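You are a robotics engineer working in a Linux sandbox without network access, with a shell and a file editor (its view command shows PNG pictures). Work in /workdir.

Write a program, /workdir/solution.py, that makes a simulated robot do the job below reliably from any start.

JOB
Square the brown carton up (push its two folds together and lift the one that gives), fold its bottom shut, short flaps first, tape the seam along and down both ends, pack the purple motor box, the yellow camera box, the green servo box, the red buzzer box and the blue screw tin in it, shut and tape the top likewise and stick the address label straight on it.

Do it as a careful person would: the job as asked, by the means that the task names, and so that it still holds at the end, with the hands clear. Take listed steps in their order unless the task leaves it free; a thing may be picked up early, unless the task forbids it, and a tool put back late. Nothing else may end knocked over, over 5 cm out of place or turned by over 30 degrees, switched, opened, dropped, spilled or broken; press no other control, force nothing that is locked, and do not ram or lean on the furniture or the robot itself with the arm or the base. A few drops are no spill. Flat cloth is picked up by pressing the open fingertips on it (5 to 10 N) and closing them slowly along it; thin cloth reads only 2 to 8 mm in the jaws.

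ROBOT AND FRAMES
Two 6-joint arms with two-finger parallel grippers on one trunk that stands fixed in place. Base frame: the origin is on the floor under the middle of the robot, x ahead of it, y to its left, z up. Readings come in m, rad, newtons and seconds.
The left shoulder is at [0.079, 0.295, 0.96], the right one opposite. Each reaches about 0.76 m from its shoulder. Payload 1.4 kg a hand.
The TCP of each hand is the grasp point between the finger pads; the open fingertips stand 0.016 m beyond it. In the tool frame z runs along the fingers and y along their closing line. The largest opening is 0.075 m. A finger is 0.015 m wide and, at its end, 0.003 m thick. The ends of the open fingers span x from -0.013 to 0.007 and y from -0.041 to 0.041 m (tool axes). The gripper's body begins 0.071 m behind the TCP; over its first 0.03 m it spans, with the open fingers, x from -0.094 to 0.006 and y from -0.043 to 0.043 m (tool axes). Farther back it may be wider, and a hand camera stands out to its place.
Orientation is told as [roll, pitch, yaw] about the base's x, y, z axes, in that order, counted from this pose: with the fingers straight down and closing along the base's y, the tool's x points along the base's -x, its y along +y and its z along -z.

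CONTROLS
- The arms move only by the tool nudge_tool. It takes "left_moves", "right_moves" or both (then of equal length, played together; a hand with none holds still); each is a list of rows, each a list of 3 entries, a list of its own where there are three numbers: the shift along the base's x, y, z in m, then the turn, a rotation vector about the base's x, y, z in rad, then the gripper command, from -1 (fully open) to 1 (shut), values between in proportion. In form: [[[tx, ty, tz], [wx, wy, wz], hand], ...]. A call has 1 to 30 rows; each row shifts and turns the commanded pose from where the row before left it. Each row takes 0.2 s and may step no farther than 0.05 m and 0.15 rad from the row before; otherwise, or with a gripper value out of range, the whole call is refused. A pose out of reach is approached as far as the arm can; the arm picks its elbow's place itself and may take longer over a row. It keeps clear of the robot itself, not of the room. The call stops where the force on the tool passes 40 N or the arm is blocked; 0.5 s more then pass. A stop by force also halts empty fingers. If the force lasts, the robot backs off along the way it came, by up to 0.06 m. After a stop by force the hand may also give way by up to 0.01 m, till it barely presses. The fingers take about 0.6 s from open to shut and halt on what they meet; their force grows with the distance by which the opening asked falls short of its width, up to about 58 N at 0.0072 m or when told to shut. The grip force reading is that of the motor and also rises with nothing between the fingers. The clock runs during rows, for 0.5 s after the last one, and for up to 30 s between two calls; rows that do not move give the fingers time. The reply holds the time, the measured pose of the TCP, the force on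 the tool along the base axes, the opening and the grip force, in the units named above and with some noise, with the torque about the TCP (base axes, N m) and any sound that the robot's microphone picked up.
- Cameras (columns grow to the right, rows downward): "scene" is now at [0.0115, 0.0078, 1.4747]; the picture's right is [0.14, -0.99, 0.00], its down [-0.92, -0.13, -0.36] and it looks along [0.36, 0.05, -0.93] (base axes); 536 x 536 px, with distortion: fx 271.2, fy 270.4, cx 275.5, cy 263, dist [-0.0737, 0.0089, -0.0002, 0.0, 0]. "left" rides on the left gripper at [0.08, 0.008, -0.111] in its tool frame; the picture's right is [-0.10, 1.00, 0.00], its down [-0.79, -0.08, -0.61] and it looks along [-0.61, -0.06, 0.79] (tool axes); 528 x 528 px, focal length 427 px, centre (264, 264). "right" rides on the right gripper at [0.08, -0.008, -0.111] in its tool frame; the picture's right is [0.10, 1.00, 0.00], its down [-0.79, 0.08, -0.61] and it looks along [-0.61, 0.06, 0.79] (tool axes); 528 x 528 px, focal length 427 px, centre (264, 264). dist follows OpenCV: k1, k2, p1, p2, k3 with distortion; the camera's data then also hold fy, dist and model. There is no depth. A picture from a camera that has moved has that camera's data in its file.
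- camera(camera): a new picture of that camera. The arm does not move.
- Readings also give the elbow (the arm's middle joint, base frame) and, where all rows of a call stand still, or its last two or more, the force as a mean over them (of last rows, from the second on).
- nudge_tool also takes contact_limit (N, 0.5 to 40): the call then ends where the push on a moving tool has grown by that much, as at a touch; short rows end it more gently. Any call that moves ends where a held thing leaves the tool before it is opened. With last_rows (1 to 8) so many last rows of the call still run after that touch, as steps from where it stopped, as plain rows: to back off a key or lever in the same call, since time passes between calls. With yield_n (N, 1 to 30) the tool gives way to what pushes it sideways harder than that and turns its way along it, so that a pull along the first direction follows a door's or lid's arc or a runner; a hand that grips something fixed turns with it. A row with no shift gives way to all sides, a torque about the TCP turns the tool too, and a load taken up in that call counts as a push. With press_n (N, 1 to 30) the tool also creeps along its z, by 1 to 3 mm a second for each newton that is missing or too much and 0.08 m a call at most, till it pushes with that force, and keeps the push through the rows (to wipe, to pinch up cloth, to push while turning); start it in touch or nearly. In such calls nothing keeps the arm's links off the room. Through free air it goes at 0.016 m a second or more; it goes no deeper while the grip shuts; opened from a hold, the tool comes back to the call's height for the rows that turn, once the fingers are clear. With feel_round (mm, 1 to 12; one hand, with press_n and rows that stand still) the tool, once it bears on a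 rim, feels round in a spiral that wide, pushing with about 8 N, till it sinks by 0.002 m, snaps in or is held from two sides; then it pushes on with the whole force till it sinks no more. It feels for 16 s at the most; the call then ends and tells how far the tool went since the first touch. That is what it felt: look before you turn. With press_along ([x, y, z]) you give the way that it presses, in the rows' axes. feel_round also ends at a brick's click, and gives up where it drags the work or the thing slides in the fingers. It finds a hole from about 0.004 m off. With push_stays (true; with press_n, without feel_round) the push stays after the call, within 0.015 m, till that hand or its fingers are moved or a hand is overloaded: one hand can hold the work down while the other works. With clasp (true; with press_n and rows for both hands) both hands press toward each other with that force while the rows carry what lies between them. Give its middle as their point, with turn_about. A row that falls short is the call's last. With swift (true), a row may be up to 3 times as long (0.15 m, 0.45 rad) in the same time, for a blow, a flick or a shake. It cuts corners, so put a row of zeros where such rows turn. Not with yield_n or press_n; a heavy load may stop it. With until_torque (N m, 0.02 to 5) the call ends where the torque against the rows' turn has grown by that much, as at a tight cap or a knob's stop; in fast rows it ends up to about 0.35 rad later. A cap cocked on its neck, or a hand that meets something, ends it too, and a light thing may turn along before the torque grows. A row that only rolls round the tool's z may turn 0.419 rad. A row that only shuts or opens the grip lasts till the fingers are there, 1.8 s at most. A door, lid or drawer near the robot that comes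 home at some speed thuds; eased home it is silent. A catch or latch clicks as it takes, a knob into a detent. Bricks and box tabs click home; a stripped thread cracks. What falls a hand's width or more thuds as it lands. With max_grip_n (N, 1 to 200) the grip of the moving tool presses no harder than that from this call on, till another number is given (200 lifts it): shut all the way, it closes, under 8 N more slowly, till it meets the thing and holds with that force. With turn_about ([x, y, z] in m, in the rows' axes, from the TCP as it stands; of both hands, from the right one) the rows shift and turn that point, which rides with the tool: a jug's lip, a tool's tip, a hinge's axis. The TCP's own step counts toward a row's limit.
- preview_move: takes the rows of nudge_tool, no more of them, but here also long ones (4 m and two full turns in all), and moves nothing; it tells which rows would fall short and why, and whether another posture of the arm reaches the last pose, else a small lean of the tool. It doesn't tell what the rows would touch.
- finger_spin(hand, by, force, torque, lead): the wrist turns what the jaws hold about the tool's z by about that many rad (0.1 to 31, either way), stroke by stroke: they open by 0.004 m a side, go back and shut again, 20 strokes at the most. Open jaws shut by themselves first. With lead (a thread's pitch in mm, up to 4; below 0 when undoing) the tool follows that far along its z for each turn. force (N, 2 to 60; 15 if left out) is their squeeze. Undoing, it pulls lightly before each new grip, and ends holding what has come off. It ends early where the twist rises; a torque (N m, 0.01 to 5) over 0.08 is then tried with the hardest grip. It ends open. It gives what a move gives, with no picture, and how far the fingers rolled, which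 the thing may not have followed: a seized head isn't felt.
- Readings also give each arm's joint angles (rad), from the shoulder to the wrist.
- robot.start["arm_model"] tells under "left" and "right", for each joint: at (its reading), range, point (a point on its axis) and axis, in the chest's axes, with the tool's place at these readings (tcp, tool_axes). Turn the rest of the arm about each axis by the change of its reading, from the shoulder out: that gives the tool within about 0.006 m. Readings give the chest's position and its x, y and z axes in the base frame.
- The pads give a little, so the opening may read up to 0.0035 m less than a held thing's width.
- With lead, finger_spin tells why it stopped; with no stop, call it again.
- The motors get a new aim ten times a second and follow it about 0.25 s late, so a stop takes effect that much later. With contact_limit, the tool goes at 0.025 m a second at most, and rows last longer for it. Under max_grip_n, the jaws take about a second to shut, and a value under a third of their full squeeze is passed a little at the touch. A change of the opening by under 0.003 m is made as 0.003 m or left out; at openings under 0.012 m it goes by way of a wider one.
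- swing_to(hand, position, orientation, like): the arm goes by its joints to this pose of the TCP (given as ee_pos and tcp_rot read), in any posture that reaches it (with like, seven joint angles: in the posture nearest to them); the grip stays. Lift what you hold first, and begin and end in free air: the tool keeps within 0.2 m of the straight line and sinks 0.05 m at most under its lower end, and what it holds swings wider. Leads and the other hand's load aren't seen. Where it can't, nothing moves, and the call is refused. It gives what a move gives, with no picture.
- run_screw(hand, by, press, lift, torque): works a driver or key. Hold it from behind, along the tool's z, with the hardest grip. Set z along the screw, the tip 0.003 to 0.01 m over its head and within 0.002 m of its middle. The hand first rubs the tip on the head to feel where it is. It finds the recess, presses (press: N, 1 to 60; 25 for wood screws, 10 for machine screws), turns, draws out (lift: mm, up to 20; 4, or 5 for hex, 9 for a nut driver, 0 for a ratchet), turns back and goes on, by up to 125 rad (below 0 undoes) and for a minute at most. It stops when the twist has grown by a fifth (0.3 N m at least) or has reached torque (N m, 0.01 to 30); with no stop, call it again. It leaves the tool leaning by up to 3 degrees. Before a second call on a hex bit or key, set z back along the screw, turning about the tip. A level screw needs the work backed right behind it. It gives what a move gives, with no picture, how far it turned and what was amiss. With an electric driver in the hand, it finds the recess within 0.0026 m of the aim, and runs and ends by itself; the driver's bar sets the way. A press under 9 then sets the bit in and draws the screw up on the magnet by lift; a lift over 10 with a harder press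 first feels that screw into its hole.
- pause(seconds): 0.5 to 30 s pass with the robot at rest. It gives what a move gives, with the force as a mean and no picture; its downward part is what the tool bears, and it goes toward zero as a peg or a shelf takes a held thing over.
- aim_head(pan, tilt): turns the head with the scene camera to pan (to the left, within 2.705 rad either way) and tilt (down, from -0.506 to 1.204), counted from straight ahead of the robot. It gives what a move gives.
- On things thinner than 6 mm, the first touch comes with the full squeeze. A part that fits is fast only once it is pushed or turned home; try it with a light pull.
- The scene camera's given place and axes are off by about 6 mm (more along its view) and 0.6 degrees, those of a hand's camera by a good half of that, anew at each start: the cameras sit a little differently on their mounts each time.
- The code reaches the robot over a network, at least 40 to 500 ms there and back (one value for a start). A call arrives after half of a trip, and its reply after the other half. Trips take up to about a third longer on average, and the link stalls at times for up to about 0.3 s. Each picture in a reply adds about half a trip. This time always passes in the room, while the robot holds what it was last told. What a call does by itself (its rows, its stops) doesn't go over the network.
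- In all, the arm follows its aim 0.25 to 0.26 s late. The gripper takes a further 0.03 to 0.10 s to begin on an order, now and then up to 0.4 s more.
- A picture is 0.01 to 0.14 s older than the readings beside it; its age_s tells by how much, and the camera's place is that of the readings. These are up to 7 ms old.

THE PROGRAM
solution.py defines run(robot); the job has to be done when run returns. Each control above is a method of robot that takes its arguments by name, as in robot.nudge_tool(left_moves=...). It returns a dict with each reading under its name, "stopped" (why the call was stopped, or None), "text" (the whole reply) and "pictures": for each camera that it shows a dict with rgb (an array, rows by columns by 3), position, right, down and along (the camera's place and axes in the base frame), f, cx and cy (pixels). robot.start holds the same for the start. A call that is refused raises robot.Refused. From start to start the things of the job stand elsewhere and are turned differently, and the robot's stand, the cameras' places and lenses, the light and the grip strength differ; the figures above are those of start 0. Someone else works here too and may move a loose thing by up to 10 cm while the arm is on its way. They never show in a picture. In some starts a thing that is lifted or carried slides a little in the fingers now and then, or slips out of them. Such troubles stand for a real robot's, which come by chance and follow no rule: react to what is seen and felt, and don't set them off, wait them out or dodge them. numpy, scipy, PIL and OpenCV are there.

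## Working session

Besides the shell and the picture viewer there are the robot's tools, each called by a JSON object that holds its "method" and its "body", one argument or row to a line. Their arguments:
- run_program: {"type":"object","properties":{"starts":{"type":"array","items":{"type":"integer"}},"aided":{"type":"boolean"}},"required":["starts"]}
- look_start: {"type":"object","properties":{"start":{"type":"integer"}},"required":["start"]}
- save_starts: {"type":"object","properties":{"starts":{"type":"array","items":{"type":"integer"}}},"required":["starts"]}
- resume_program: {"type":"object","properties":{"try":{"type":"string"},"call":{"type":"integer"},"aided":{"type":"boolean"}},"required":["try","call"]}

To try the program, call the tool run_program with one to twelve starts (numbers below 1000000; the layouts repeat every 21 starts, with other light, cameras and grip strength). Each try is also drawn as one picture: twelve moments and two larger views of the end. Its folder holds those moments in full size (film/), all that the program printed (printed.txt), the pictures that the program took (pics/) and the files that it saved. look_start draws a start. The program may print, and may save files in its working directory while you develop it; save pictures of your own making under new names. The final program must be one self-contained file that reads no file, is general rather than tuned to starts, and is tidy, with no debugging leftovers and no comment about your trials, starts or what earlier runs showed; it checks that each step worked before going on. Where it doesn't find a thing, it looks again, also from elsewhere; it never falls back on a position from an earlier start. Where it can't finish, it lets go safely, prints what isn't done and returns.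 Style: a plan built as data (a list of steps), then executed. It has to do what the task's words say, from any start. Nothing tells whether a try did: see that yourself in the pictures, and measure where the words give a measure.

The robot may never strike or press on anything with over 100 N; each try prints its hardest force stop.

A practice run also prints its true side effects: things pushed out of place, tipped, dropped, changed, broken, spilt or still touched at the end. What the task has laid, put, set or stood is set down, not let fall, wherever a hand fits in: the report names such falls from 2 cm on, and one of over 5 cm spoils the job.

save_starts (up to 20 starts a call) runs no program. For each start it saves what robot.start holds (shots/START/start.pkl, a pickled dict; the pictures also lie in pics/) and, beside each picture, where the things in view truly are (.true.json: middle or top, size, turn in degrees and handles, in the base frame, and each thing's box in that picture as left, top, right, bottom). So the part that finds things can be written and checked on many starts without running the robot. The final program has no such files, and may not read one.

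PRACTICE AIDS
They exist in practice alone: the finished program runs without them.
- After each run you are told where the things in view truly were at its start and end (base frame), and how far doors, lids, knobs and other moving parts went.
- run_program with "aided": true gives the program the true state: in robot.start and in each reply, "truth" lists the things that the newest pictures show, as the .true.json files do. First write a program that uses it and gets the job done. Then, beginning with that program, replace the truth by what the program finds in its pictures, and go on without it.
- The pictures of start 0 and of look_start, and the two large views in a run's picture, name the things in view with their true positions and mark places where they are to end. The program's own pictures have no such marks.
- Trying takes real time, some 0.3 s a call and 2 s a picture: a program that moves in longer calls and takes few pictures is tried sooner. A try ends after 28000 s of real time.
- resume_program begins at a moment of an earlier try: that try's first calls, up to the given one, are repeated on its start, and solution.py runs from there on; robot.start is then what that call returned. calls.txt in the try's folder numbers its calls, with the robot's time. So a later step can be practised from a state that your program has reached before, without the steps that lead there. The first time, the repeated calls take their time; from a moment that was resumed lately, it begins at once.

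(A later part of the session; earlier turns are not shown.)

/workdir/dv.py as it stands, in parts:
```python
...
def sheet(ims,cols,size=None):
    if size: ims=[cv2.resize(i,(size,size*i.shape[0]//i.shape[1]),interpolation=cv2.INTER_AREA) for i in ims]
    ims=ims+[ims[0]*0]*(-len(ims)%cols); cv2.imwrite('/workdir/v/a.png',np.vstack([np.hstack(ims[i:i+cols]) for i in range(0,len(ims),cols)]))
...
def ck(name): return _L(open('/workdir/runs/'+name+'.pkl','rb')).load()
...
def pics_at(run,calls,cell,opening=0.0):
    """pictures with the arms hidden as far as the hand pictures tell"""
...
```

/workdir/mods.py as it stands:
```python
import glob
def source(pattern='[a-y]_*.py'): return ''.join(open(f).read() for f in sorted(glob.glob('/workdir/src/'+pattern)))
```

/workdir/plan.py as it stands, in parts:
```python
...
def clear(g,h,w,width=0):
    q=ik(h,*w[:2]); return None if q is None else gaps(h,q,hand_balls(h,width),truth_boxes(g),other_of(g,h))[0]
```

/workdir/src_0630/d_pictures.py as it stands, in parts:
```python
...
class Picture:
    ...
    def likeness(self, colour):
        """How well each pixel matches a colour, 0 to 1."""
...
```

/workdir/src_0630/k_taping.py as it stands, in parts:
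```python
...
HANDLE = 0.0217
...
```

{"method": "run_program", "body": {
  "starts": [24,26,27,28],
  "aided": true
}}

```text
start 24: the program ran to its end; ended at 1382 s after 787 calls; force stops 0; side effects: none; picture: runs/099_start24/film.png
truly, at the start (base frame, m): purple motor box middle [0.49, 0.267, 0.764], turned -114.0 degrees; brown carton inside top [0.507, 0.092, 0.818], turned -104.0 degrees; yellow camera box middle [0.497, -0.228, 0.758], turned 149.0 degrees; green servo box middle [0.407, -0.197, 0.757], turned -119.0 degrees; red buzzer box middle [0.499, 0.398, 0.753], turned 1.0 degrees; blue screw tin middle [0.584, -0.226, 0.756], turned -147.0 degrees; address label middle [0.636, 0.291, 0.815], turned -73.0 degrees; red tape gun middle [0.581, -0.348, 0.769], turned -5.0 degrees
truly, at the end (base frame, m): brown carton middle [0.447, -0.062, 0.787], turned 157.0 degrees; address label middle [0.495, 0.041, 0.835], turned -112.0 degrees; red tape gun middle [0.58, -0.347, 0.769], turned -5.0 degrees; brown carton right top flap middle [0.409, 0.038, 0.829], turned to 89.7 degrees (shut 90.0, open 0.0)
truly, parts that move: brown carton left bottom flap turns from 90 (shut) to 0 (open) degrees: 0 at the start, 0 to 172 on the way, 89.7 at the end; brown carton front bottom flap turns from 90 (shut) to 0 (open) degrees: 0 at the start, -0.1 to 90.4 on the way, 90 at the end; brown carton left wall turns from 90 (shut) to 0 (open) degrees: 2 at the start, 2 to 135 on the way, 89.7 at the end; brown carton back bottom flap turns from 90 (shut) to 0 (open) degrees: 0 at the start, -10.7 to 90.4 on the way, 90 at the end; brown carton back wall turns from 90 (shut) to 0 (open) degrees: 178 at the start, 45 to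 178 on the way, 90.2 at the end; brown carton back top flap turns from 90 (shut) to 0 (open) degrees: 0 at the start, 0 to 90.3 on the way, 89.9 at the end; brown carton right top flap turns from 90 (shut) to 0 (open) degrees: -0 at the start, -66.8 to 136.8 on the way, 89.7 at the end; brown carton front top flap turns from 90 (shut) to 0 (open) degrees: 0 at the start, -0.6 to 90.3 on the way, 89.9 at the end
,0.024,92 sk87 fl[  1 -29   1 -29] | true 0.440,0.023,0.787,-87 up1.00 RT-32 LT-29 FT1 RW88 LW88
[14] c503 910s cpu5 pack the green servo b: mine 0.444,0.023,92 sk87 fl[  1 -29   1 -29] | true 0.441,0.023,0.787,-87 up1.00 BT1 FT1 RT-32 LT-29 BW92 RW88 LW88 RB90 BB90 FB90
   see 505 mine 0.445,0.024,93 sk87 fl[  1 -29   1 -29] | true 0.441,0.023,0.787,-87 up1.00 RT-32 LT-29 FT1 RW88 LW88
[15] c525 946s cpu4 pack the yellow camera: mine 0.445,0.024,93 sk87 fl[  1 -29   1 -29] | true 0.441,0.024,0.787,-87 up1.00 BT1 FT1 LT-29 RT-32 BW92 RW88 LW88 BB90
   see 527 mine 0.445,0.024,92 sk87 fl[  1 -29   1 -29] | true 0.441,0.023,0.787,-87 up1.00 RT-32 LT-29 FT1 RW88 LW88
[16] c547 981s cpu4 pack the purple motor : mine 0.445,0.023,93 sk87 fl[  1 -29   1 -29] | true 0.441,0.023,0.787,-87 up1.00 FT1 BT1 LT-29 RT-32 BW92 RW88 LW88 FB90
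   see 549 mine 0.445,0.023,92 sk87 fl[  1 -29   1 -29] | true 0.441,0.023,0.787,-87 up1.00 RT-32 LT-29 FT1 RW88 LW88
   see 570 mine 0.445,0.024,92 sk87 fl[ 0 87  1 82] | true 0.441,0.023,0.787,-87 up1.00 RT83 LT83 RW88 LW88
[17] c570 1039s cpu4 fold the top's short f: mine 0.445,0.024,92 sk87 fl[ 0 87  1 82] | true 0.441,0.023,0.787,-87 up1.00 RT83 LT83 RW88 LW88
   see 570 mine 0.445,0.024,92 sk87 fl[ 0 84  1 81] | true 0.441,0.023,0.787,-87 up1.00 RT83 LT83 RW88 LW88
   see 581 mine 0.491,0.002,156 sk87 fl[ 0 82 -1 80] | true 0.488,0.001,0.788,-22 up1.00 
[18] c581 1063s cpu3 turn the carton for ta: mine 0.491,0.002,156 sk87 fl[ 0 82 -1 80] | true 0.488,0.001,0.788,-22 up1.00 
   see 581 mine 0.491,0.002,156 sk87 fl[ 0 81 -1 80] | true 0.488,0.001,0.788,-22 up1.00 
   see 599 mine 0.493,0.002,157 sk89 fl[44 80 43 84] | true [0.459, -0.07] 337 FT46
[19] c599 1090s cpu3 fold the top's long fl: mine 0.493,0.002,157 sk89 fl[44 80 43 84] | true [0.459, -0.07] 337 FT46
   see 599 mine 0.493,0.002,157 sk89 fl[44 80 43 84] | true [0.459, -0.07] 337 FT46
   ! 666 ['tape_seam:2592', 'run_tape:2578']  ['rip, snap']
   see 682 mine 0.482,0.010,157 sk89 fl[83 77 86 77] | true [0.447, -0.062] 337 
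[20] c682 1224s cpu8 tape the top: mine 0.482,0.010,157 sk89 fl[90 90 90 90] | true [0.447, -0.062] 337 
[21] c767 1355s cpu3 stick the label on: mine 0.481,0.010,157 sk89 fl[90 90 90 90] | true [0.447, -0.062] 337 RT90
[22] c787 1382s cpu2 put the tape gun back: mine 0.481,0.010,157 sk89 fl[90 90 90 90] | true [0.447, -0.062] 337 RT90
[23] c787 1382s cpu0 take the hands clear: mine 0.481,0.010,157 sk89 fl[90 90 90 90] | true [0.447, -0.062] 337 RT90

start 26: the program ran to its end; ended at 1347 s after 746 calls; force stops 0; side effects: none; picture: runs/099_start26/film.png
truly, at the start (base frame, m): brown carton middle [0.507, 0.151, 0.742], turned -73.0 degrees; purple motor box middle [0.435, 0.322, 0.764], turned 174.0 degrees; brown carton inside top [0.469, 0.14, 0.818], turned -73.0 degrees; yellow camera box middle [0.499, -0.205, 0.758], turned -109.0 degrees; green servo box middle [0.414, -0.146, 0.757], turned -101.0 degrees; red buzzer box middle [0.521, 0.447, 0.753], turned -84.0 degrees; blue screw tin middle [0.598, -0.147, 0.756], turned -107.0 degrees; address label middle [0.609, 0.369, 0.815], turned -79.0 degrees; red tape gun middle [0.565, -0.312, 0.769], turned -1.0 degrees
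truly, at the end (base frame, m): brown carton middle [0.456, -0.064, 0.787], turned 157.0 degrees; purple motor box middle [0.472, -0.019, 0.767], turned 159.0 degrees; brown carton inside top [0.486, 0.006, 0.748], turned 157.0 degrees; yellow camera box middle [0.515, 0.029, 0.763], turned 70.0 degrees; red buzzer box middle [0.55, -0.014, 0.76], turned -113.0 degrees; address label middle [0.609, 0.369, 0.815], turned -79.0 degrees; red tape gun middle [0.593, -0.31, 0.769], turned 53.0 degrees; label feeder middle [0.635, 0.374, 0.777], turned -79.0 degrees; brown carton front top flap middle [0.466, -0.04, 0.86], turned to 44.7 degrees (shut 90.0, open 0.0)
truly, parts that move: brown carton left bottom flap turns from 90 (shut) to 0 (open) degrees: 0 at the start, 0 to 172 on the way, 89.7 at the end; brown carton left wall turns from 90 (shut) to 0 (open) degrees: 2 at the start, 2 to 91.4 on the way, 89.8 at the end; brown carton front bottom flap turns from 90 (shut) to 0 (open) degrees: 0 at the start, -2 to 90.4 on the way, 90 at the end; brown carton left top flap turns from 90 (shut) to 0 (open) degrees: 0 at the start, -68.5 to 136.5 on the way, 86.5 at the end; brown carton front top flap turns from 90 (shut) to 0 (open) degrees: 0 at the start, -0.7 to 90.3 on the way, 44.7 at the end; brown carton back bottom flap turns from 90 (shut) to 0 (open) degrees: 0 at the start, -10.4 to 90.4 on the way, 90 at the end; brown carton back wall turns from 90 (shut) to 0 (open) degrees: 178 at the start, 45.7 to 178 on the way, 90.2 at the end; brown carton back top flap turns from 90 (shut) to 0 (open) degrees: 0 at the start, -0.2 to 90.3 on the way, 46.3 at the end

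   see 567 mine 0.441,0.031,91 sk88 fl[  1 -28   1 -29] | true 0.441,0.036,0.787,-88 up1.00 RT-31 LT-32 FT1 RW87 LW87
[16] c587 1037s cpu4 pack the purple motor : mine 0.441,0.031,91 sk88 fl[  1 -28   1 -29] | true 0.441,0.036,0.787,-88 up1.00 FT1 BT1 LT-32 RT-31 BW93 RW87 LW87 FB90
   see 589 mine 0.441,0.031,91 sk87 fl[  1 -28   1 -28] | true 0.441,0.036,0.787,-88 up1.00 RT-31 LT-32 FT1 RW87 LW87
   see 610 mine 0.441,0.031,91 sk87 fl[ 0 88  0 82] | true 0.441,0.035,0.787,-88 up1.00 RT83 RW87 LW87
[17] c610 1094s cpu3 fold the top's short f: mine 0.441,0.031,91 sk87 fl[ 0 88  0 82] | true 0.441,0.035,0.787,-88 up1.00 RT83 RW87 LW87
   see 610 mine 0.441,0.031,91 sk87 fl[ 0 85  0 82] | true 0.441,0.035,0.787,-88 up1.00 RT83 RW87 LW87
   see 621 mine 0.484,0.001,156 sk87 fl[ 0 83 -1 80] | true 0.485,0.007,0.788,-22 up1.00 FT-1
[18] c621 1118s cpu3 turn the carton for ta: mine 0.484,0.001,156 sk87 fl[ 0 83 -1 80] | true 0.485,0.007,0.788,-22 up1.00 FT-1
   see 621 mine 0.484,0.001,156 sk87 fl[ 0 82 -1 80] | true 0.485,0.007,0.788,-22 up1.00 FT-1
   see 639 mine 0.486,0.001,157 sk89 fl[44 81 44 84] | true [0.456, -0.064] 337 FT45
[19] c639 1144s cpu3 fold the top's long fl: mine 0.486,0.001,157 sk89 fl[44 81 44 84] | true [0.456, -0.064] 337 FT45
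   see 639 mine 0.485,0.001,157 sk89 fl[43 82 43 85] | true [0.456, -0.064] 337 FT45
   T 654 the tape gun is not to be made out in the hand ['tape_seam:2592', 'run_tape:2527', 'measure_grip:2326']
tape the top: the tape gun is not to be made out in the hand
   see 666 mine 0.485,0.001,157 sk89 fl[43 84 43 85] | true [0.456, -0.064] 337 FT45
   T 681 the tape gun is not to be made out in the hand ['tape_seam:2592', 'run_tape:2527', 'measure_grip:2326']
tape the top: the tape gun is not to be made out in the hand
   see 693 mine 0.485,0.001,157 sk89 fl[43 85 43 85] | true [0.456, -0.064] 337 FT45
   T 708 the tape gun is not to be made out in the hand ['tape_seam:2592', 'run_tape:2527', 'measure_grip:2326']
tape the top: the tape gun is not to be made out in the hand
   see 720 mine 0.485,0.001,157 sk89 fl[43 86 43 85] | true [0.456, -0.064] 337 FT45
   T 735 the tape gun is not to be made out in the hand ['tape_seam:2592', 'run_tape:2527', 'measure_grip:2326']
tape the top: the tape gun is not to be made out in the hand
[20] c746 1347s cpu19 tape the top: mine 0.485,0.001,157 sk89 fl[43 86 43 85] | true 0.486,0.007,0.788,-23 up1.00 FT45 LT86 BT46 LW90 LB90 FB90
FAILED the tape gun is not to be made out in the hand

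start 27: the program ran to its end; ended at 1399 s after 775 calls; force stops 0; side effects: none; picture: runs/099_start27/film.png
truly, at the start (base frame, m): brown carton middle [0.529, 0.112, 0.742], turned -105.0 degrees; purple motor box middle [0.372, 0.34, 0.764], turned 4.0 degrees; brown carton inside top [0.491, 0.122, 0.818], turned -105.0 degrees; yellow camera box middle [0.369, -0.192, 0.758], turned -81.0 degrees; green servo box middle [0.607, -0.193, 0.757], turned -42.0 degrees; red buzzer box middle [0.363, 0.436, 0.753], turned 180.0 degrees; blue screw tin middle [0.508, -0.188, 0.756], turned -65.0 degrees; address label middle [0.471, 0.349, 0.815], turned -79.0 degrees; label feeder middle [0.496, 0.354, 0.777], turned -79.0 degrees; brown carton left bottom flap middle [0.462, 0.167, 0.748], turned to 0.0 degrees (shut 90.0, open 0.0); brown carton front bottom flap middle [0.449, 0.134, 0.742], turned to 0.0 degrees (shut 90.0, open 0.0); brown carton left wall middle [0.539, 0.146, 0.748], turned to 2.0 degrees (shut 90.0, open 0.0); brown carton back bottom flap middle [0.409, -0.011, 0.751], turned to 0.0 degrees (shut 90.0, open 0.0); brown carton left top flap middle [0.616, 0.124, 0.748], turned to 0.0 degrees (shut 90.0, open 0.0); red tape gun middle [0.578, -0.322, 0.769], turned 3.0 degrees; brown carton front top flap middle [0.61, 0.09, 0.742], turned to 0.0 degrees (shut 90.0, open 0.0)
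truly, at the end (base frame, m): brown carton middle [0.419, -0.068, 0.787], turned 163.0 degrees; address label middle [0.451, 0.039, 0.835], turned -107.0 degrees; label feeder middle [0.496, 0.354, 0.777], turned -79.0 degrees; red tape gun middle [0.583, -0.322, 0.769], turned 3.0 degrees
truly, parts that move: brown carton left bottom flap turns from 90 (shut) to 0 (open) degrees: 0 at the start, -0.5 to 172 on the way, 89.7 at the end; brown carton front bottom flap turns from 90 (shut) to 0 (open) degrees: 0 at the start, -1.5 to 90.4 on the way, 90 at the end; brown carton left wall turns from 90 (shut) to 0 (open) degrees: 2 at the start, 2 to 135 on the way, 89.8 at the end; brown carton back bottom flap turns from 90 (shut) to 0 (open) degrees: 0 at the start, -16.2 to 90.4 on the way, 90 at the end; brown carton left top flap turns from 90 (shut) to 0 (open) degrees: 0 at the start, -65.3 to 136.5 on the way, 90 at the end; brown carton front top flap turns from 90 (shut) to 0 (open) degrees: 0 at the start, -0.7 to 90.3 on the way, 90.1 at the end; brown carton back wall turns from 90 (shut) to 0 (open) degrees: 178 at the start, 45 to 178 on the way, 90.2 at the end; brown carton right wall turns from 90 (shut) to 0 (open) degrees: 2 at the start, 2 to 135 on the way, 89.8 at the end
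.029,0.787,-89 up1.00 RT-31 LT-31 FT1 RW87 LW87
[14] c485 903s cpu5 pack the green servo b: mine 0.438,0.029,91 sk88 fl[  3 -29  -1 -31] | true 0.432,0.030,0.787,-88 up1.00 BT1 FT1 RT-31 LT-31 BW93 RW87 LW87 RB90 BB90 FB90
   see 487 mine 0.437,0.029,91 sk88 fl[  3 -29  -1 -31] | true 0.432,0.030,0.787,-89 up1.00 RT-31 LT-31 FT1 RW87 LW87
[15] c507 941s cpu4 pack the yellow camera: mine 0.438,0.029,91 sk88 fl[  3 -29  -1 -31] | true 0.432,0.031,0.787,-89 up1.00 BT1 FT1 LT-31 RT-31 BW93 RW87 LW87 BB90
   see 509 mine 0.437,0.029,91 sk88 fl[  3 -29  -1 -31] | true 0.432,0.030,0.787,-89 up1.00 RT-31 LT-31 FT1 RW87 LW87
[16] c535 991s cpu4 pack the purple motor : mine 0.438,0.028,91 sk88 fl[  3 -29  -1 -31] | true 0.432,0.030,0.787,-89 up1.00 RT-31 LT-31 FT1 BT1 BW93 RW87 LW87 RB90
   see 537 mine 0.437,0.029,91 sk88 fl[  3 -29  -1 -31] | true 0.432,0.030,0.787,-89 up1.00 RT-31 LT-31 FT1 RW87 LW87
   see 558 mine 0.436,0.029,90 sk87 fl[ 1 87 -1 82] | true 0.432,0.029,0.787,-89 up1.00 RT83 LT83 RW87 LW87
[17] c558 1049s cpu4 fold the top's short f: mine 0.436,0.029,90 sk87 fl[ 1 87 -1 82] | true 0.432,0.029,0.787,-89 up1.00 RT83 LT83 RW87 LW87
   see 558 mine 0.436,0.029,90 sk87 fl[ 1 85 -1 81] | true 0.432,0.029,0.787,-89 up1.00 RT83 LT83 RW87 LW87
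   see 569 mine 0.455,-0.001,156 sk87 fl[ 0 83 -1 81] | true 0.451,0.001,0.788,-22 up1.00 FT-1
[18] c569 1074s cpu3 turn the carton for ta: mine 0.455,-0.001,156 sk87 fl[ 0 83 -1 81] | true 0.451,0.001,0.788,-22 up1.00 FT-1
   see 569 mine 0.455,-0.001,156 sk87 fl[ 0 82 -1 81] | true 0.451,0.001,0.788,-22 up1.00 FT-1
   see 587 mine 0.455,-0.003,158 sk89 fl[44 85 44 85] | true 0.450,-0.001,0.788,-22 up1.00 FT45 BT46
[19] c587 1101s cpu3 fold the top's long fl: mine 0.455,-0.003,158 sk89 fl[44 85 44 85] | true 0.450,-0.001,0.788,-22 up1.00 FT45 BT46
   see 587 mine 0.455,-0.003,158 sk89 fl[44 86 43 85] | true 0.450,-0.001,0.788,-22 up1.00 FT45 BT46
   ! 654 ['tape_seam:2592', 'run_tape:2578']  ['snap']
   see 670 mine 0.447,0.004,162 sk89 fl[83 78 86 85] | true [0.419, -0.069] 343 
[20] c670 1239s cpu9 tape the top: mine 0.447,0.004,162 sk89 fl[90 90 90 90] | true [0.419, -0.069] 343 
[21] c755 1371s cpu5 stick the label on: mine 0.447,0.003,162 sk89 fl[90 90 90 90] | true [0.419, -0.068] 343 
[22] c775 1399s cpu2 put the tape gun back: mine 0.447,0.003,162 sk89 fl[90 90 90 90] | true [0.419, -0.068] 343 
[23] c775 1399s cpu0 take the hands clear: mine 0.447,0.003,162 sk89 fl[90 90 90 90] | true [0.419, -0.068] 343

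start 28: the program ran to its end; ended at 1889 s after 1108 calls; force stops 0; side effects: none; picture: runs/099_start28/film.png
truly, at the start (base frame, m): purple motor box middle [0.495, 0.318, 0.764], turned -114.0 degrees; brown carton inside top [0.515, 0.149, 0.818], turned -107.0 degrees; yellow camera box middle [0.535, -0.198, 0.758], turned 83.0 degrees; green servo box middle [0.419, -0.129, 0.757], turned -23.0 degrees; red buzzer box middle [0.475, 0.447, 0.753], turned 17.0 degrees; blue screw tin middle [0.673, -0.146, 0.756], turned -75.0 degrees; address label middle [0.593, 0.375, 0.815], turned -99.0 degrees; red tape gun middle [0.58, -0.314, 0.769], turned 2.0 degrees
truly, at the end (base frame, m): brown carton middle [0.442, -0.061, 0.787], turned 158.0 degrees; address label middle [0.483, 0.04, 0.836], turned -112.0 degrees; red tape gun middle [0.582, -0.315, 0.769], turned 2.0 degrees; label feeder middle [0.65, 0.472, 0.777], turned -106.0 degrees
truly, parts that move: brown carton left bottom flap turns from 90 (shut) to 0 (open) degrees: 0 at the start, -0.2 to 172 on the way, 89.7 at the end; brown carton front bottom flap turns from 90 (shut) to 0 (open) degrees: 0 at the start, -3.9 to 90.4 on the way, 90 at the end; brown carton left wall turns from 90 (shut) to 0 (open) degrees: 2 at the start, 2 to 130.6 on the way, 89.8 at the end; brown carton back bottom flap turns from 90 (shut) to 0 (open) degrees: 0 at the start, -14.9 to 90.4 on the way, 90 at the end; brown carton back wall turns from 90 (shut) to 0 (open) degrees: 178 at the start, 45 to 178 on the way, 90.2 at the end; brown carton right wall turns from 90 (shut) to 0 (open) degrees: 2 at the start, 2 to 135 on the way, 89.8 at the end; brown carton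 back top flap turns from 90 (shut) to 0 (open) degrees: 0 at the start, 0 to 90.3 on the way, 89.6 at the end; brown carton right top flap turns from 90 (shut) to 0 (open) degrees: -0 at the start, -64 to 136.8 on the way, 89.7 at the end
 see 804 mine 0.443,0.018,92 sk88 fl[  2 -27  -1 -28] | true 0.444,0.020,0.787,-88 up1.00 RT-30 LT-31 RW88 LW88
[14] c824 1439s cpu5 pack the green servo b: mine 0.443,0.018,92 sk88 fl[  2 -27  -1 -28] | true 0.445,0.021,0.787,-87 up1.00 BT1 RT-30 LT-31 BW92 RW88 RB90 BB90 FB90
   see 826 mine 0.443,0.018,92 sk88 fl[  2 -27  -1 -29] | true 0.444,0.020,0.787,-88 up1.00 RT-30 LT-31 RW88 LW88
[15] c846 1473s cpu4 pack the yellow camera: mine 0.443,0.018,92 sk88 fl[  2 -27  -1 -29] | true 0.445,0.021,0.787,-87 up1.00 BT1 LT-31 RT-30 BW92 RW88 LW88 BB90
   see 848 mine 0.443,0.018,92 sk88 fl[  2 -27  -1 -30] | true 0.444,0.020,0.787,-88 up1.00 RT-30 LT-31 RW88 LW88
[16] c868 1505s cpu3 pack the purple motor : mine 0.443,0.018,92 sk88 fl[  2 -27  -1 -30] | true 0.443,0.021,0.787,-87 up1.00 BT1 LT-30 RT-30 BW92 RW88 LW88 FB90 BB90
   see 870 mine 0.441,0.018,92 sk88 fl[  2 -27  -1 -31] | true 0.443,0.021,0.787,-88 up1.00 RT-30 LT-30 RW88 LW88
   see 891 mine 0.440,0.018,92 sk87 fl[ 1 87 -1 82] | true 0.443,0.020,0.787,-88 up1.00 RT83 LT83 RW88 LW88
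[17] c891 1561s cpu4 fold the top's short f: mine 0.440,0.018,92 sk87 fl[ 1 87 -1 82] | true 0.443,0.020,0.787,-88 up1.00 RT83 LT83 RW88 LW88
   see 891 mine 0.440,0.018,92 sk87 fl[ 0 85 -1 82] | true 0.443,0.020,0.787,-88 up1.00 RT83 LT83 RW88 LW88
   see 902 mine 0.480,-0.001,156 sk87 fl[ 0 82 -1 81] | true 0.483,0.001,0.788,-22 up1.00 FT-1
[18] c902 1585s cpu3 turn the carton for ta: mine 0.480,-0.001,156 sk87 fl[ 0 82 -1 81] | true 0.483,0.001,0.788,-22 up1.00 FT-1
   see 902 mine 0.480,-0.001,156 sk87 fl[ 0 81 -1 81] | true 0.483,0.001,0.788,-22 up1.00 FT-1
   see 920 mine 0.481,-0.002,157 sk89 fl[42 79 43 84] | true [0.454, -0.07] 337 FT45
[19] c920 1609s cpu3 fold the top's long fl: mine 0.481,-0.002,157 sk89 fl[42 79 43 84] | true [0.454, -0.07] 337 FT45
   see 920 mine 0.481,-0.002,157 sk89 fl[42 77 43 85] | true [0.454, -0.07] 337 FT45
   ! 987 ['tape_seam:2592', 'run_tape:2578']  ['snap']
   see 1003 mine 0.468,0.007,158 sk89 fl[82 75 86 79] | true [0.442, -0.062] 338 
[20] c1003 1737s cpu8 tape the top: mine 0.468,0.007,158 sk89 fl[90 90 90 90] | true [0.442, -0.062] 338 
[21] c1088 1865s cpu4 stick the label on: mine 0.468,0.007,158 sk89 fl[90 90 90 90] | true [0.442, -0.061] 338 
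[22] c1108 1889s cpu2 put the tape gun back: mine 0.469,0.007,158 sk89 fl[90 90 90 90] | true [0.442, -0.061] 338 
[23] c1108 1889s cpu0 take the hands clear: mine 0.469,0.007,158 sk89 fl[90 90 90 90] | true [0.442, -0.061] 338
```

```bash
cd /workdir; cat > rep.sh <<'E'
for d in runs/$1_start*; do echo "== $d"; grep -v "^   see\|'snap'\|rip, snap" $d/printed.txt | awk '/^\[/{printf "%s%s ", $1,$3; next} {print "\n" substr($0,1,170)}' | grep -v '^$'; done
E
bash rep.sh 099
```

```text
== runs/099_start24
[0]114s 
   T 47 no room because of the yellow camera box ['square_up:1744', 'plan_opening:1575']
   T 92 no room because of the green servo box and the blue screw tin ['square_up:1746', 'push_carton:1729', 'need_room:1294']
[1]344s [2]377s [3]395s 
   ! 235 ['fold_bottom_short_flaps:1929', 'crease_short_flap:1914'] stopped in row 2 (right hand): the held thing left the tool; the comma 
[4]461s 
   T 241 no room because of the blue screw tin ['lay_gun_crosswise:2415', 'need_room:1294']
[5]513s [6]539s [7]566s [8]701s [9]736s [10]758s [11]783s [12]831s [13]872s [14]910s [15]946s [16]981s [17]1039s [18]1063s [19]1090s [20]1224s [21]1355s [22]1382s [23]1382s 
== runs/099_start26
[0]118s 
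   T 46 no room because of the blue screw tin ['square_up:1744', 'plan_opening:1575']
   T 90 no room because of the yellow camera box and the green servo box and t ['square_up:1746', 'push_carton:1729', 'need_room:1294']
[1]348s [2]380s [3]380s 
   ! 199 ['fold_bottom_short_flaps:1929', 'crease_short_flap:1914'] stopped in row 2 (left hand): the held thing left the tool; the comman 
   ! 224 ['fold_bottom_short_flaps:1929', 'crease_short_flap:1914'] stopped in row 2 (right hand): the held thing left the tool; the comma 
[4]446s [5]470s 
   T 250 no room because of the green servo box ['slide_to:1876', 'drag:1839', 'need_room:1294']
[6]522s [7]547s [8]684s [9]718s [10]740s [11]764s [12]812s [13]852s [14]890s 
   T 502 no pose of the hand has the reach and the room ['pack:2256', 'plan_descent:2209']
pack the yellow camera box: no pose of the hand has the reach and the room
   T 519 no pose of the hand has the reach and the room ['pack:2256', 'plan_descent:2209']
pack the yellow camera box: no pose of the hand has the reach and the room
   T 536 no pose of the hand has the reach and the room ['pack:2256', 'plan_descent:2209']
pack the yellow camera box: no pose of the hand has the reach and the room
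[15]1003s [16]1037s [17]1094s [18]1118s [19]1144s 
   T 654 the tape gun is not to be made out in the hand ['tape_seam:2592', 'run_tape:2527', 'measure_grip:2326']
tape the top: the tape gun is not to be made out in the hand
   T 681 the tape gun is not to be made out in the hand ['tape_seam:2592', 'run_tape:2527', 'measure_grip:2326']
tape the top: the tape gun is not to be made out in the hand
   T 708 the tape gun is not to be made out in the hand ['tape_seam:2592', 'run_tape:2527', 'measure_grip:2326']
tape the top: the tape gun is not to be made out in the hand
   T 735 the tape gun is not to be made out in the hand ['tape_seam:2592', 'run_tape:2527', 'measure_grip:2326']
tape the top: the tape gun is not to be made out in the hand
[20]1347s 
FAILED the tape gun is not to be made out in the hand
== runs/099_start27
[0]118s 
   T 75 no room because of the yellow camera box and the green servo box and t ['square_up:1746', 'push_carton:1729', 'need_room:1294']
[1]350s [2]384s [3]404s 
   ! 233 ['fold_bottom_short_flaps:1929', 'crease_short_flap:1914'] stopped in row 2 (right hand): the held thing left the tool; the comma 
[4]470s [5]496s [6]523s [7]549s [8]690s [9]724s [10]747s [11]773s [12]824s [13]866s [14]903s [15]941s [16]991s [17]1049s [18]1074s [19]1101s [20]1239s [21]1371s [22]1399s [23]1399s 
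== runs/099_start28
[0]116s 
   T 340 no room because of the purple motor box ['square_up:1744', 'plan_opening:1575']
   T 400 no room because of the green servo box and the purple motor box ['square_up:1747', 'slide_carton:1673', 'need_room:1294']
[1]902s [2]937s [3]937s 
   ! 531 ['fold_bottom_short_flaps:1929', 'crease_short_flap:1914'] stopped in row 2 (left hand): the held thing left the tool; the comman 
[4]1002s [5]1026s [6]1052s [7]1077s [8]1209s [9]1241s [10]1265s [11]1289s 
   T 737 no room because of the yellow camera box ['pack:2255']
[12]1362s [13]1404s [14]1439s [15]1473s [16]1505s [17]1561s [18]1585s [19]1609s [20]1737s [21]1865s [22]1889s [23]1889s 
```

```bash
cd /workdir; cat src/k_taping.py
```

```text
# ---------------------------------------------------------------------------------------------------------------------
# The tape gun
# ---------------------------------------------------------------------------------------------------------------------

# The gun is moved about with the hand's camera towards its handle's end, but taping needs the camera towards the
# nose. The wrist can only take it that way once it has been laid down crosswise.
Grip = namedtuple('Grip', 'spot axes')                  # the TCP and the tool's axes in the gun's frame
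GUN_WEIGHT, GUN_MIDDLE = 5.0, vec(0.02, 0, 0)
GUN_DROOP = vec(0.02, 0.0067, 0.0148, 0.461, 0.491, 0.762), vec(0.002, 0.008, 0.047)
GRIP_GIVE = 1 / 33                                      # rad per N m that the gun turns in the jaws
HANDLE = 0.0217


def gun_grip(camera_side, pitch=20):
    return Grip(vec(-0.06, -0.017, -0.003), tool(leaning(X, pitch), camera_side * X))


def hand_on_gun(p, R, grip):
    return p + apply(R, grip.spot), R @ grip.axes


def hold_gun(cell, grip):
    cell.grip = grip
    cell.load['right'] = np.c_[(GUN_BALLS[:, :3] - grip.spot) @ grip.axes, GUN_BALLS[:, 3]]
    cell.rig.arms['right'].payload = GUN_WEIGHT, (GUN_MIDDLE - grip.spot) @ grip.axes
    cell.rig.renew_aim('right')


def drop_gun(cell, gun):
    cell.grip, cell.load['right'], cell.world.things[GUN] = None, NO_LOAD, gun
    cell.rig.arms['right'].payload = 0.0, np.zeros(3)
    cell.rig.renew_aim('right')


def held_gun(cell):
    """The pose of the gun in the hand."""
    (p, R), grip = cell.rig.pose('right'), cell.grip
    return at(p, R @ grip.axes.T, grip.spot)


def check_gun(cell):
    if cell.rig.opening('right') < HANDLE / 2:
        p, R = held_gun(cell)
        drop_gun(cell, Gun(level(p, bearing(R[:, 0]))))
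        cell.lost.add(GUN)
        raise Trouble('the tape gun slipped out of the fingers')


def measure_grip(cell, *cameras):
    """Finds how the gun sits in the jaws."""
    check_gun(cell)
    (p, R), grip, screens = cell.rig.pose('right'), cell.grip, cell.world.screens()
    pictures = [cell.rig.picture(camera) for camera in cameras]

    def changed(values):
        return Grip(grip.spot + values[:3], spin(values[3:]) @ grip.axes)

    def stage(values):
        return gun_solids(*at(p, R @ changed(values).axes.T, changed(values).spot)) + screens, pictures

    result = fit(stage, np.zeros(6), vec(0.006, 0.002, 0.006, 0.03, 0.09, 0.02), (1, 0.5, 0.2), (3, 2, 1.2))
    require(result.match > 0.7 * GOOD_MATCH, 'the tape gun is not to be made out in the hand')
    hold_gun(cell, changed(result.values))


def gun_command(cell, pose, force=np.zeros(3)):
    """The command under which the hand with the gun rests at a pose while the roller is pushed with a force."""
    arm, grip = cell.rig.arms['right'], cell.grip
    q = arm.joints(*pose)
    require(np.isfinite(q).all(), 'a pose is out of reach')
    droop = GUN_DROOP[0] * arm.torques(q, GUN_DROOP[1] @ grip.axes, -Z)
    return arm.pose(q - droop - JOINT_GIVE * arm.torques(q, (ROLLER - grip.spot) @ grip.axes, force))


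def gun_ways(gun, grip, heights):
    p, R = hand_on_gun(*gun.pose(), grip)
    return p + times(heights, Z), np.broadcast_to(R, (len(heights), 3, 3))


def take_gun(cell, grips, rest=None):
    """Takes the gun by its handle, with the best of some grips. It is to be laid down at rest, or where it was."""
    cell.look(GUN)
    rig, gun, servo = cell.rig, cell.world[GUN], Servo(cell.rig)
    poses = [np.array(part) for part in zip(*(gun_ways(gun, grip, vec(0.07, 0.035, 0)) for grip in grips))]
    choice = best_of(cell.choose('right', poses, 0.05, 0.02 * np.arange(len(grips)), (GUN, BENCH)))
    cell.travel('right', choice.way[0], 0.05)
    way = cell.confirm(GUN, choice.way, 'right', 'scene')
    servo.follow('right', [way[1], way[2], way[2]], 0.02)
    if abs(rig.jaws('right', 0, max_grip_n=200) - HANDLE) > 0.005:
        rig.jaws('right', 0.05)
        rig.move({'right': way[0]})
        raise Trouble('the fingers missed the tape gun')
    gun = cell.world.things.pop(GUN)
    cell.gun_home, cell.gun_rest = cell.gun_home or gun, rest or gun
    hold_gun(cell, grips[choice.index])
    rig.move({'right': shifted(way[2], 0.1 * Z)}, 0.02, hold=1)
    measure_grip(cell, 'right', 'scene')


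def lay_gun(cell):
    rig, servo, gun = cell.rig, Servo(cell.rig), cell.gun_rest
    way = [gun_command(cell, pose) for pose in zip(*gun_ways(gun, cell.grip, vec(0.09, 0.03, 0.003)))]
    try:
        cell.travel('right', way[0])
    finally:
        check_gun(cell)
    measure_grip(cell, 'right', 'scene')
    way = list(zip(*gun_ways(gun, cell.grip, vec(0.04, 0.015, 0.001))))
    for pose in way:
        rig.move({'right': gun_command(cell, shifted(pose, servo.lead['right']))}, 0.012, hold=1)
        servo.lead['right'] -= 0.8 * (rig.pose('right')[0] - pose[0])
    rig.jaws('right', 0.05)
    drop_gun(cell, gun)
    rig.go({'right': shifted(way[-1], 0.08 * Z)}, step=0.025)


def crosswise_place(cell, home):
    """A place near its home where the gun can lie crosswise, in reach of both grips and out of the work's way."""
    world, arm = cell.world, cell.rig.arms['right']
    x, y, yaw = grid(np.arange(0.36, 0.62, 0.02), np.arange(-0.42, -0.24, 0.015), range(55, 111, 6))
    R = yawed(yaw)
    p = np.stack([x, y, 0 * x + TABLE + Gun.height], -1) - R @ ROLL
    margin = np.min([arm.reach(shifted(hand_on_gun(p, R, gun_grip(side)), z * Z)) for side in (1, -1) for z in (0, 0.1)], 0)
    support = np.minimum(world[BENCH].room(p + R @ ROLL) - 0.06, world[BENCH].room(p + R @ ROLLER) - 0.01)
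    centres = p[:, None] + GUN_BALLS[:, :3] @ np.swapaxes(R, 1, 2)
    middle = level(work_spot(cell, TAPING_SPOT), p[0, 2])
    cost = (3 * np.maximum(0.25 - margin, 0) + 9 * (margin < 0.06) + 9 * (support < 0)
            + 8 * np.maximum(0.2 - norm(centres - middle).min(1), 0) + 0.2 * norm(p - home.pose()[0]))
    for side in (1, -1):
        hands = arm.joints(*hand_on_gun(p, R, gun_grip(side))), cell.hand('right', 0.05)
        cost += 9 * ~(arm.gaps(*hands, world.boxes(BENCH, GUN, CARTON, *cell.items())).min(1) > 0.012)
    for name in set(world.things) - {BENCH, GUN, CARTON}:
        gap = box_gaps(centres, GUN_BALLS[:, 3], world[name].boxes()).min(1)
        cost += (gap < 0.008) * (0.5 if name in cell.items() else 9) + 4 * np.clip(0.04 - gap, 0, 0.04)
    require(cost.min() < 9, 'there is no place to lay the tape gun crosswise')
    return Gun(level(p[cost.argmin()], yaw[cost.argmin()]))


def carrying_grips():
    return [gun_grip(-1, pitch) for pitch in (20, 30, 10)]


def taping_grips():
    return [gun_grip(1, pitch) for pitch in (20, 15)]


def lay_gun_crosswise(cell):
    cell.look(GUN)
    if abs(wrap(cell.world[GUN].place[2] - 80)) > 35:
        cell.gun_rest = crosswise_place(cell, cell.gun_home or cell.world[GUN])
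        cell.need_room(cell.gun_rest.balls(0.015))
        take_gun(cell, carrying_grips(), cell.gun_rest)
        lay_gun(cell)


def put_gun_back(cell):
    home = cell.gun_home
    for attempt in range(4):
        cell.look(GUN)
        error = cell.world[GUN].place - home.place
        if norm(error[:2]) < 0.025 and abs(wrap(error[2])) < 12:
            return
        require(attempt < 3, 'the tape gun does not get back to its place')
        take_gun(cell, carrying_grips(), home)
        lay_gun(cell)


class Roller:
    """Guides the gun's roller in the middle plane of the carton and follows the faces that it feels. A point of its
    path is (s, z, tilt): along the seam towards the robot and up from the carton's middle, and the handle's slope."""

    def __init__(self, cell):
        self.cell, self.lead = cell, np.zeros(3)
        self.middle, self.along = cell.carton.pose()[0], cell.carton.side(-X)[2]

    def axes(self, tilt):
        nose, back = -cos(tilt) * self.along - sin(tilt) * Z, cos(tilt) * Z - sin(tilt) * self.along
        return np.array([nose, back, np.cross(nose, back)]).T

    def pose(self, s, z, tilt, shift=0.0):
        point, R = self.middle + s * self.along + z * Z + shift, self.axes(tilt)
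        return hand_on_gun(point - R @ ROLLER, R, self.cell.grip)

    def give(self, tilt, force):
        """How far the roller yields to a force as the gun turns in the jaws."""
        R = self.axes(tilt)
        lever = R @ (ROLLER - self.cell.grip.spot)
        return np.cross(R[:, 2], lever) * (R[:, 2] @ np.cross(lever, force)) * GRIP_GIVE

    def felt(self, normal):
        """The force on the roller, from how far the joints trail their command."""
        rig, grip, arm = self.cell.rig, self.cell.grip, self.cell.rig.arms['right']
        q, trust = rig.joints('right'), 1 / vec(2, 4, 4, 10, 10, 10)
        trail = q - arm.joints(*rig.aim['right']) - GUN_DROOP[0] * arm.torques(q, GUN_DROOP[1] @ grip.axes, -Z)
        per_newton = JOINT_GIVE * arm.torques(q, (ROLLER - grip.spot) @ grip.axes, normal) * trust
        return per_newton @ (trail * trust) / (per_newton @ per_newton)

    def go(self, s, z, tilt, face=0, force=0.0, left=None):
        """Moves to a point, pressing on a face: -90 is the far wall, 0 the top and 90 the near wall."""
        cell, normal = self.cell, self.along * sin(face) + Z * cos(face)
        pose = self.pose(s, z, tilt, self.lead - self.give(tilt, normal * force))
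        try:
            cell.rig.go({'right': gun_command(cell, pose, normal * force), **({'left': left} if left else {})},
                        step=0.008, turn=0.05)
        finally:
            check_gun(cell)
        p, R = held_gun(cell)
        miss = p + R @ ROLLER - (self.middle + s * self.along + z * Z)
        miss += self.give(tilt, normal * self.felt(normal)) if force else 0
        depth = normal * (normal @ miss) * (force > 0)
        self.lead = np.clip(self.lead - 0.6 * (miss - depth), -0.015, 0.015)
        if force >= 3:
            self.middle = self.middle + 0.7 * depth
            require(norm(miss) < 0.018, 'the roller has lost the carton')

    def round_edge(self, s, faces, tilt):
        for face in faces:
            self.go(s + 0.0135 * sin(face), 0.047 + 0.0135 * cos(face), tilt)

    def sweep(self, points, padding=0.0):
        """The balls of the right arm and the gun at some points of the path."""
        arm = self.cell.rig.arms['right']
        q = np.array([arm.joints(*self.pose(*point)) for point in points])
        require(arm.margin(q).min() > 0, 'the tape gun cannot reach the whole seam')
        return joined(arm.balls(q, np.vstack([hand_balls(HANDLE) + vec(0, 0, 0, padding), self.cell.load['right']])))


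LEG = 0.006                                             # the roller's height on the walls at the ends of the tape
FAR_WALL = [(-0.147, 0.015, 78), (-0.124, LEG, 78), (-0.103, 0.06, 76)]
NEAR_WALL = [(0.1, 0.058, 42), (0.124, 0.047, 40), (0.124, LEG, 38), (0.13, LEG, 62), (0.165, LEG, 62)]


def plan_flap_hold(cell, roller):
    """Waypoints for the left jaws to press both long flaps down, astride the seam."""
    s, pitch = options((0.03, 0.045, 0.06), (30, 20, 40))
    heights, widths = vec(0.115, 0.1, 0.085, 0.07, 0.058, 0.05, 0.047), vec(55, 55, 55, 47.5, 41.5, 37.5, 36) / 1000
    poses = at(roller.middle + times(s, roller.along) + times(heights, Z),
               tool(leaning(-roller.along, pitch), roller.along), vec(0.003, 0, 0.016))
    choice = best_of(cell.choose('left', poses, 0.055, 3 * s + 0.005 * np.abs(pitch - 30), (CARTON,),
                                 other=roller.sweep(FAR_WALL)))
    return [pose + (width,) for pose, width in zip(choice.way, widths)]


def plan_top_hold(cell, roller):
    """Waypoints for the left fingertips to press on the top, clear of the gun at the near wall."""
    arm, left = cell.rig.arms['left'], np.cross(roller.along, Z)
    s, pitch, swing, roll = options((-0.05, -0.03), range(10, 51, 10), range(-100, 1, 20), range(0, 360, 30))
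    R = tool(leaning(yawed(swing) @ -roller.along, pitch), yawed(roll) @ roller.along)
    poses = at(roller.middle + times(s, roller.along) + 0.035 * left + times(HALF[2] + vec(0.03, 0.008, 0), Z), R, 0.018 * Z)
    points, axes, p, _ = arm.chain(arm.joints(poses[0][:, -1], R[:, 0]))
    twist = np.nan_to_num(norm((np.cross(p[:, None] - points, Z) * axes).sum(-1)[:, 3:]))
    top = Box(roller.middle, yawed(bearing(roller.along)), HALF - 0.014 * Z)
    return best_of(cell.choose('left', poses, 0, 1.5 * twist, (CARTON,), [top], roller.sweep(NEAR_WALL, 0.035))).way


def run_tape(cell):
    """Rolls the tape up the far wall, along the seam and down the near wall, and cuts it there."""
    rig, roller, left_arm = cell.rig, Roller(cell), cell.rig.arms['left']
    along, press = roller.along, 4.5
    hold, pressed = plan_flap_hold(cell, roller), 0.018 * Z
    cell.travel('right', gun_command(cell, roller.pose(*FAR_WALL[0])))
    roller.go(-0.142, LEG, 78)
    measure_grip(cell, 'right', 'scene')
    cell.travel('left', hold[0])
    servo = Servo(rig)
    for pose in hold[:-1]:
        servo.go({'left': pose})
    down = shifted(hold[-1], level(servo.lead['left']))
    rig.go({'left': left_arm.pressing(down, 16 * Z, pressed)}, step=0.005, turn=0.03, hold=2)
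    cell.expect_flap_pair(90)
    cell.measure_carton(cell.pictures('scene', 'left', 'right'), 0.5)
    roller.middle = cell.carton.pose()[0]

    for force in press, press + 1.5:
        rig.sounds.clear()
        roller.go(-0.135, LEG, 78)
        roller.go(-0.128, LEG, 78)
        roller.go(-0.124, LEG, 78, -90, 1)
        roller.go(-0.124, LEG, 78, -90, force, left_arm.pressing(down, 16 * Z + (force - 1) * along, pressed))
        for z in (0.016, 0.026, 0.036, 0.04):
            roller.go(-0.124, z, 78, -90, force)
        roller.go(-0.126, 0.04, 78, left=left_arm.pressing(down, 10 * Z, pressed))
        if any('rip' in sound for sound in rig.sounds):
            break
    else:
        raise Trouble('the tape does not stick to the far wall')
    roller.round_edge(-HALF[0], (-90, -45, 0), 77)
    roller.go(-0.103, 0.059, 76)
    for s, force in ((-0.103, 2), (-0.103, press), (-0.095, press)):
        roller.go(s, 0.057, 76, 0, force)

    rig.go({'left': down}, step=0.008)
    aside = 0.025 * Z + 0.11 * np.cross(along, Z) + 0.04 * along
    rig.go({'left': [shifted(down, 0.02 * Z), shifted(down[:2], aside) + (0,)]}, step=0.02)
    for s in (-0.07, -0.04, -0.01, 0.02, 0.05, 0.08, 0.092):
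        roller.go(s, 0.057, np.interp(s, (-0.1, 0.1), (74, 43)), 0, press)

    over, close, down = plan_top_hold(cell, roller)
    cell.travel('left', over, 0)
    servo = Servo(rig)
    servo.go({'left': close})
    down = shifted(down, level(servo.lead['left']))
    rig.go({'left': down}, step=0.01)
    rig.go({'left': left_arm.pressing(down, 18 * Z, pressed)}, step=0.005, turn=0.03, hold=2)
    roller.go(0.103, 0.057, 41, 0, press)
    roller.go(0.103, 0.06, 41)
    roller.round_edge(HALF[0], (0, 45, 90), 38)
    roller.go(0.127, 0.037, 38)
    roller.go(0.124, 0.037, 38, 90, 1.5)
    roller.go(0.124, 0.037, 38, 90, press, left_arm.pressing(down, 18 * Z - 3 * along, pressed))
    for z in (0.026, 0.016, LEG):
        roller.go(0.124, z, 38, 90, press)
    for s, tilt in ((0.124, 46), (0.125, 54), (0.13, 62)):
        roller.go(s, LEG, tilt, 90, 2.9)
    rig.go({'right': shifted(rig.aim['right'], 0.04 * along), 'left': left_arm.pressing(down, 10 * Z, pressed)}, step=0.01)
    rig.go({'left': [down, over]}, step=0.01)


def tape_seam(cell):
    for attempt in range(3):
        lay_gun_crosswise(cell)
        cell.look(CARTON)
        if min(cell.carton.tape_shares(cell.see_carton(0.5, 0, 6))) > 0.7:
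            cell.carton.flaps[1] = 90
            return
        require(attempt < 2, 'the tape does not cover the seam and its ends')
        take_gun(cell, taping_grips())
        run_tape(cell)
        cell.park('left')
        lay_gun(cell)
```

```bash
cd /workdir; sed -n 640,656p runs/099_start26/log.txt | cut -c1-140; cat > t59.py <<'E'
from dv import *
cell,n,T=ck('099_start26/c639')
P=pics_at('099_start26',[653,654],cell,HANDLE)+pics_at('099_start26',[648,649],cell,HANDLE)
ims=[]
for p in P:
    ims.append(np.clip(p.image[...,::-1]*(0.6+0.4*p.clear[...,None])*235,0,255).astype(np.uint8))
for p in P:
    ims.append((np.stack([p.likeness('dark'),p.likeness('tape'),p.likeness('red')],-1)*255).astype(np.uint8))
sheet([cv2.resize(i,(400,400)) for i in ims],4)
E
python t59.py
```

```text
640 1152 23 take_gun:2350/travel:1307 rF[-1 -1  1] o49.6 567.2,-354.9,78.8  
641 0 right take_gun:2351/confirm:1401   
642 0 scene take_gun:2351/confirm:1401   
643 1154 2 take_gun:2352/follow:547 rF[-2 -2  1] o49.6 566.8,-353.5,44.7  
644 1155 2 take_gun:2352/follow:547 rF[-2  1  2] o49.6 568.6,-351.8,10.0  
645 1156 1 take_gun:2352/follow:547 rF[-7  2  2] o49.6 570.7,-352.4,8.9  
646 1157 4 tape_seam:2591/take_gun:2353 rF[-2  0  3] o21.8 571.3,-351.9,8.9  
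647 1159 7 tape_seam:2591/take_gun:2360 rF[ 9 -3 -5] o21.8 564.8,-360.1,96.5  
648 0 right take_gun:2361/measure_grip:2317   
649 0 scene take_gun:2361/measure_grip:2317   
650 1168 30 run_tape:2525/travel:1307 rF[ 6  0 -5] o21.8 652.3,-153.6,237.4  
651 1169 6 run_tape:2525/travel:1307 rF[11  2 -2] o21.8 621.6,-40.1,263.9  
652 1170 2 tape_seam:2592/run_tape:2526 rF[11  1 -4] o21.8 616.1,-38.2,253.7  
653 0 right run_tape:2527/measure_grip:2317   
654 0 scene run_tape:2527/measure_grip:2317   
655 1173 4 let_go_safely:2753 rF[ 0  1 -7] o21.8 620.6,-36.6,298.1  
656 1180 30 lay_gun:2368/travel:1307 rF[-2  0 -2] o21.8 599.7,-333.2,152.8  
```

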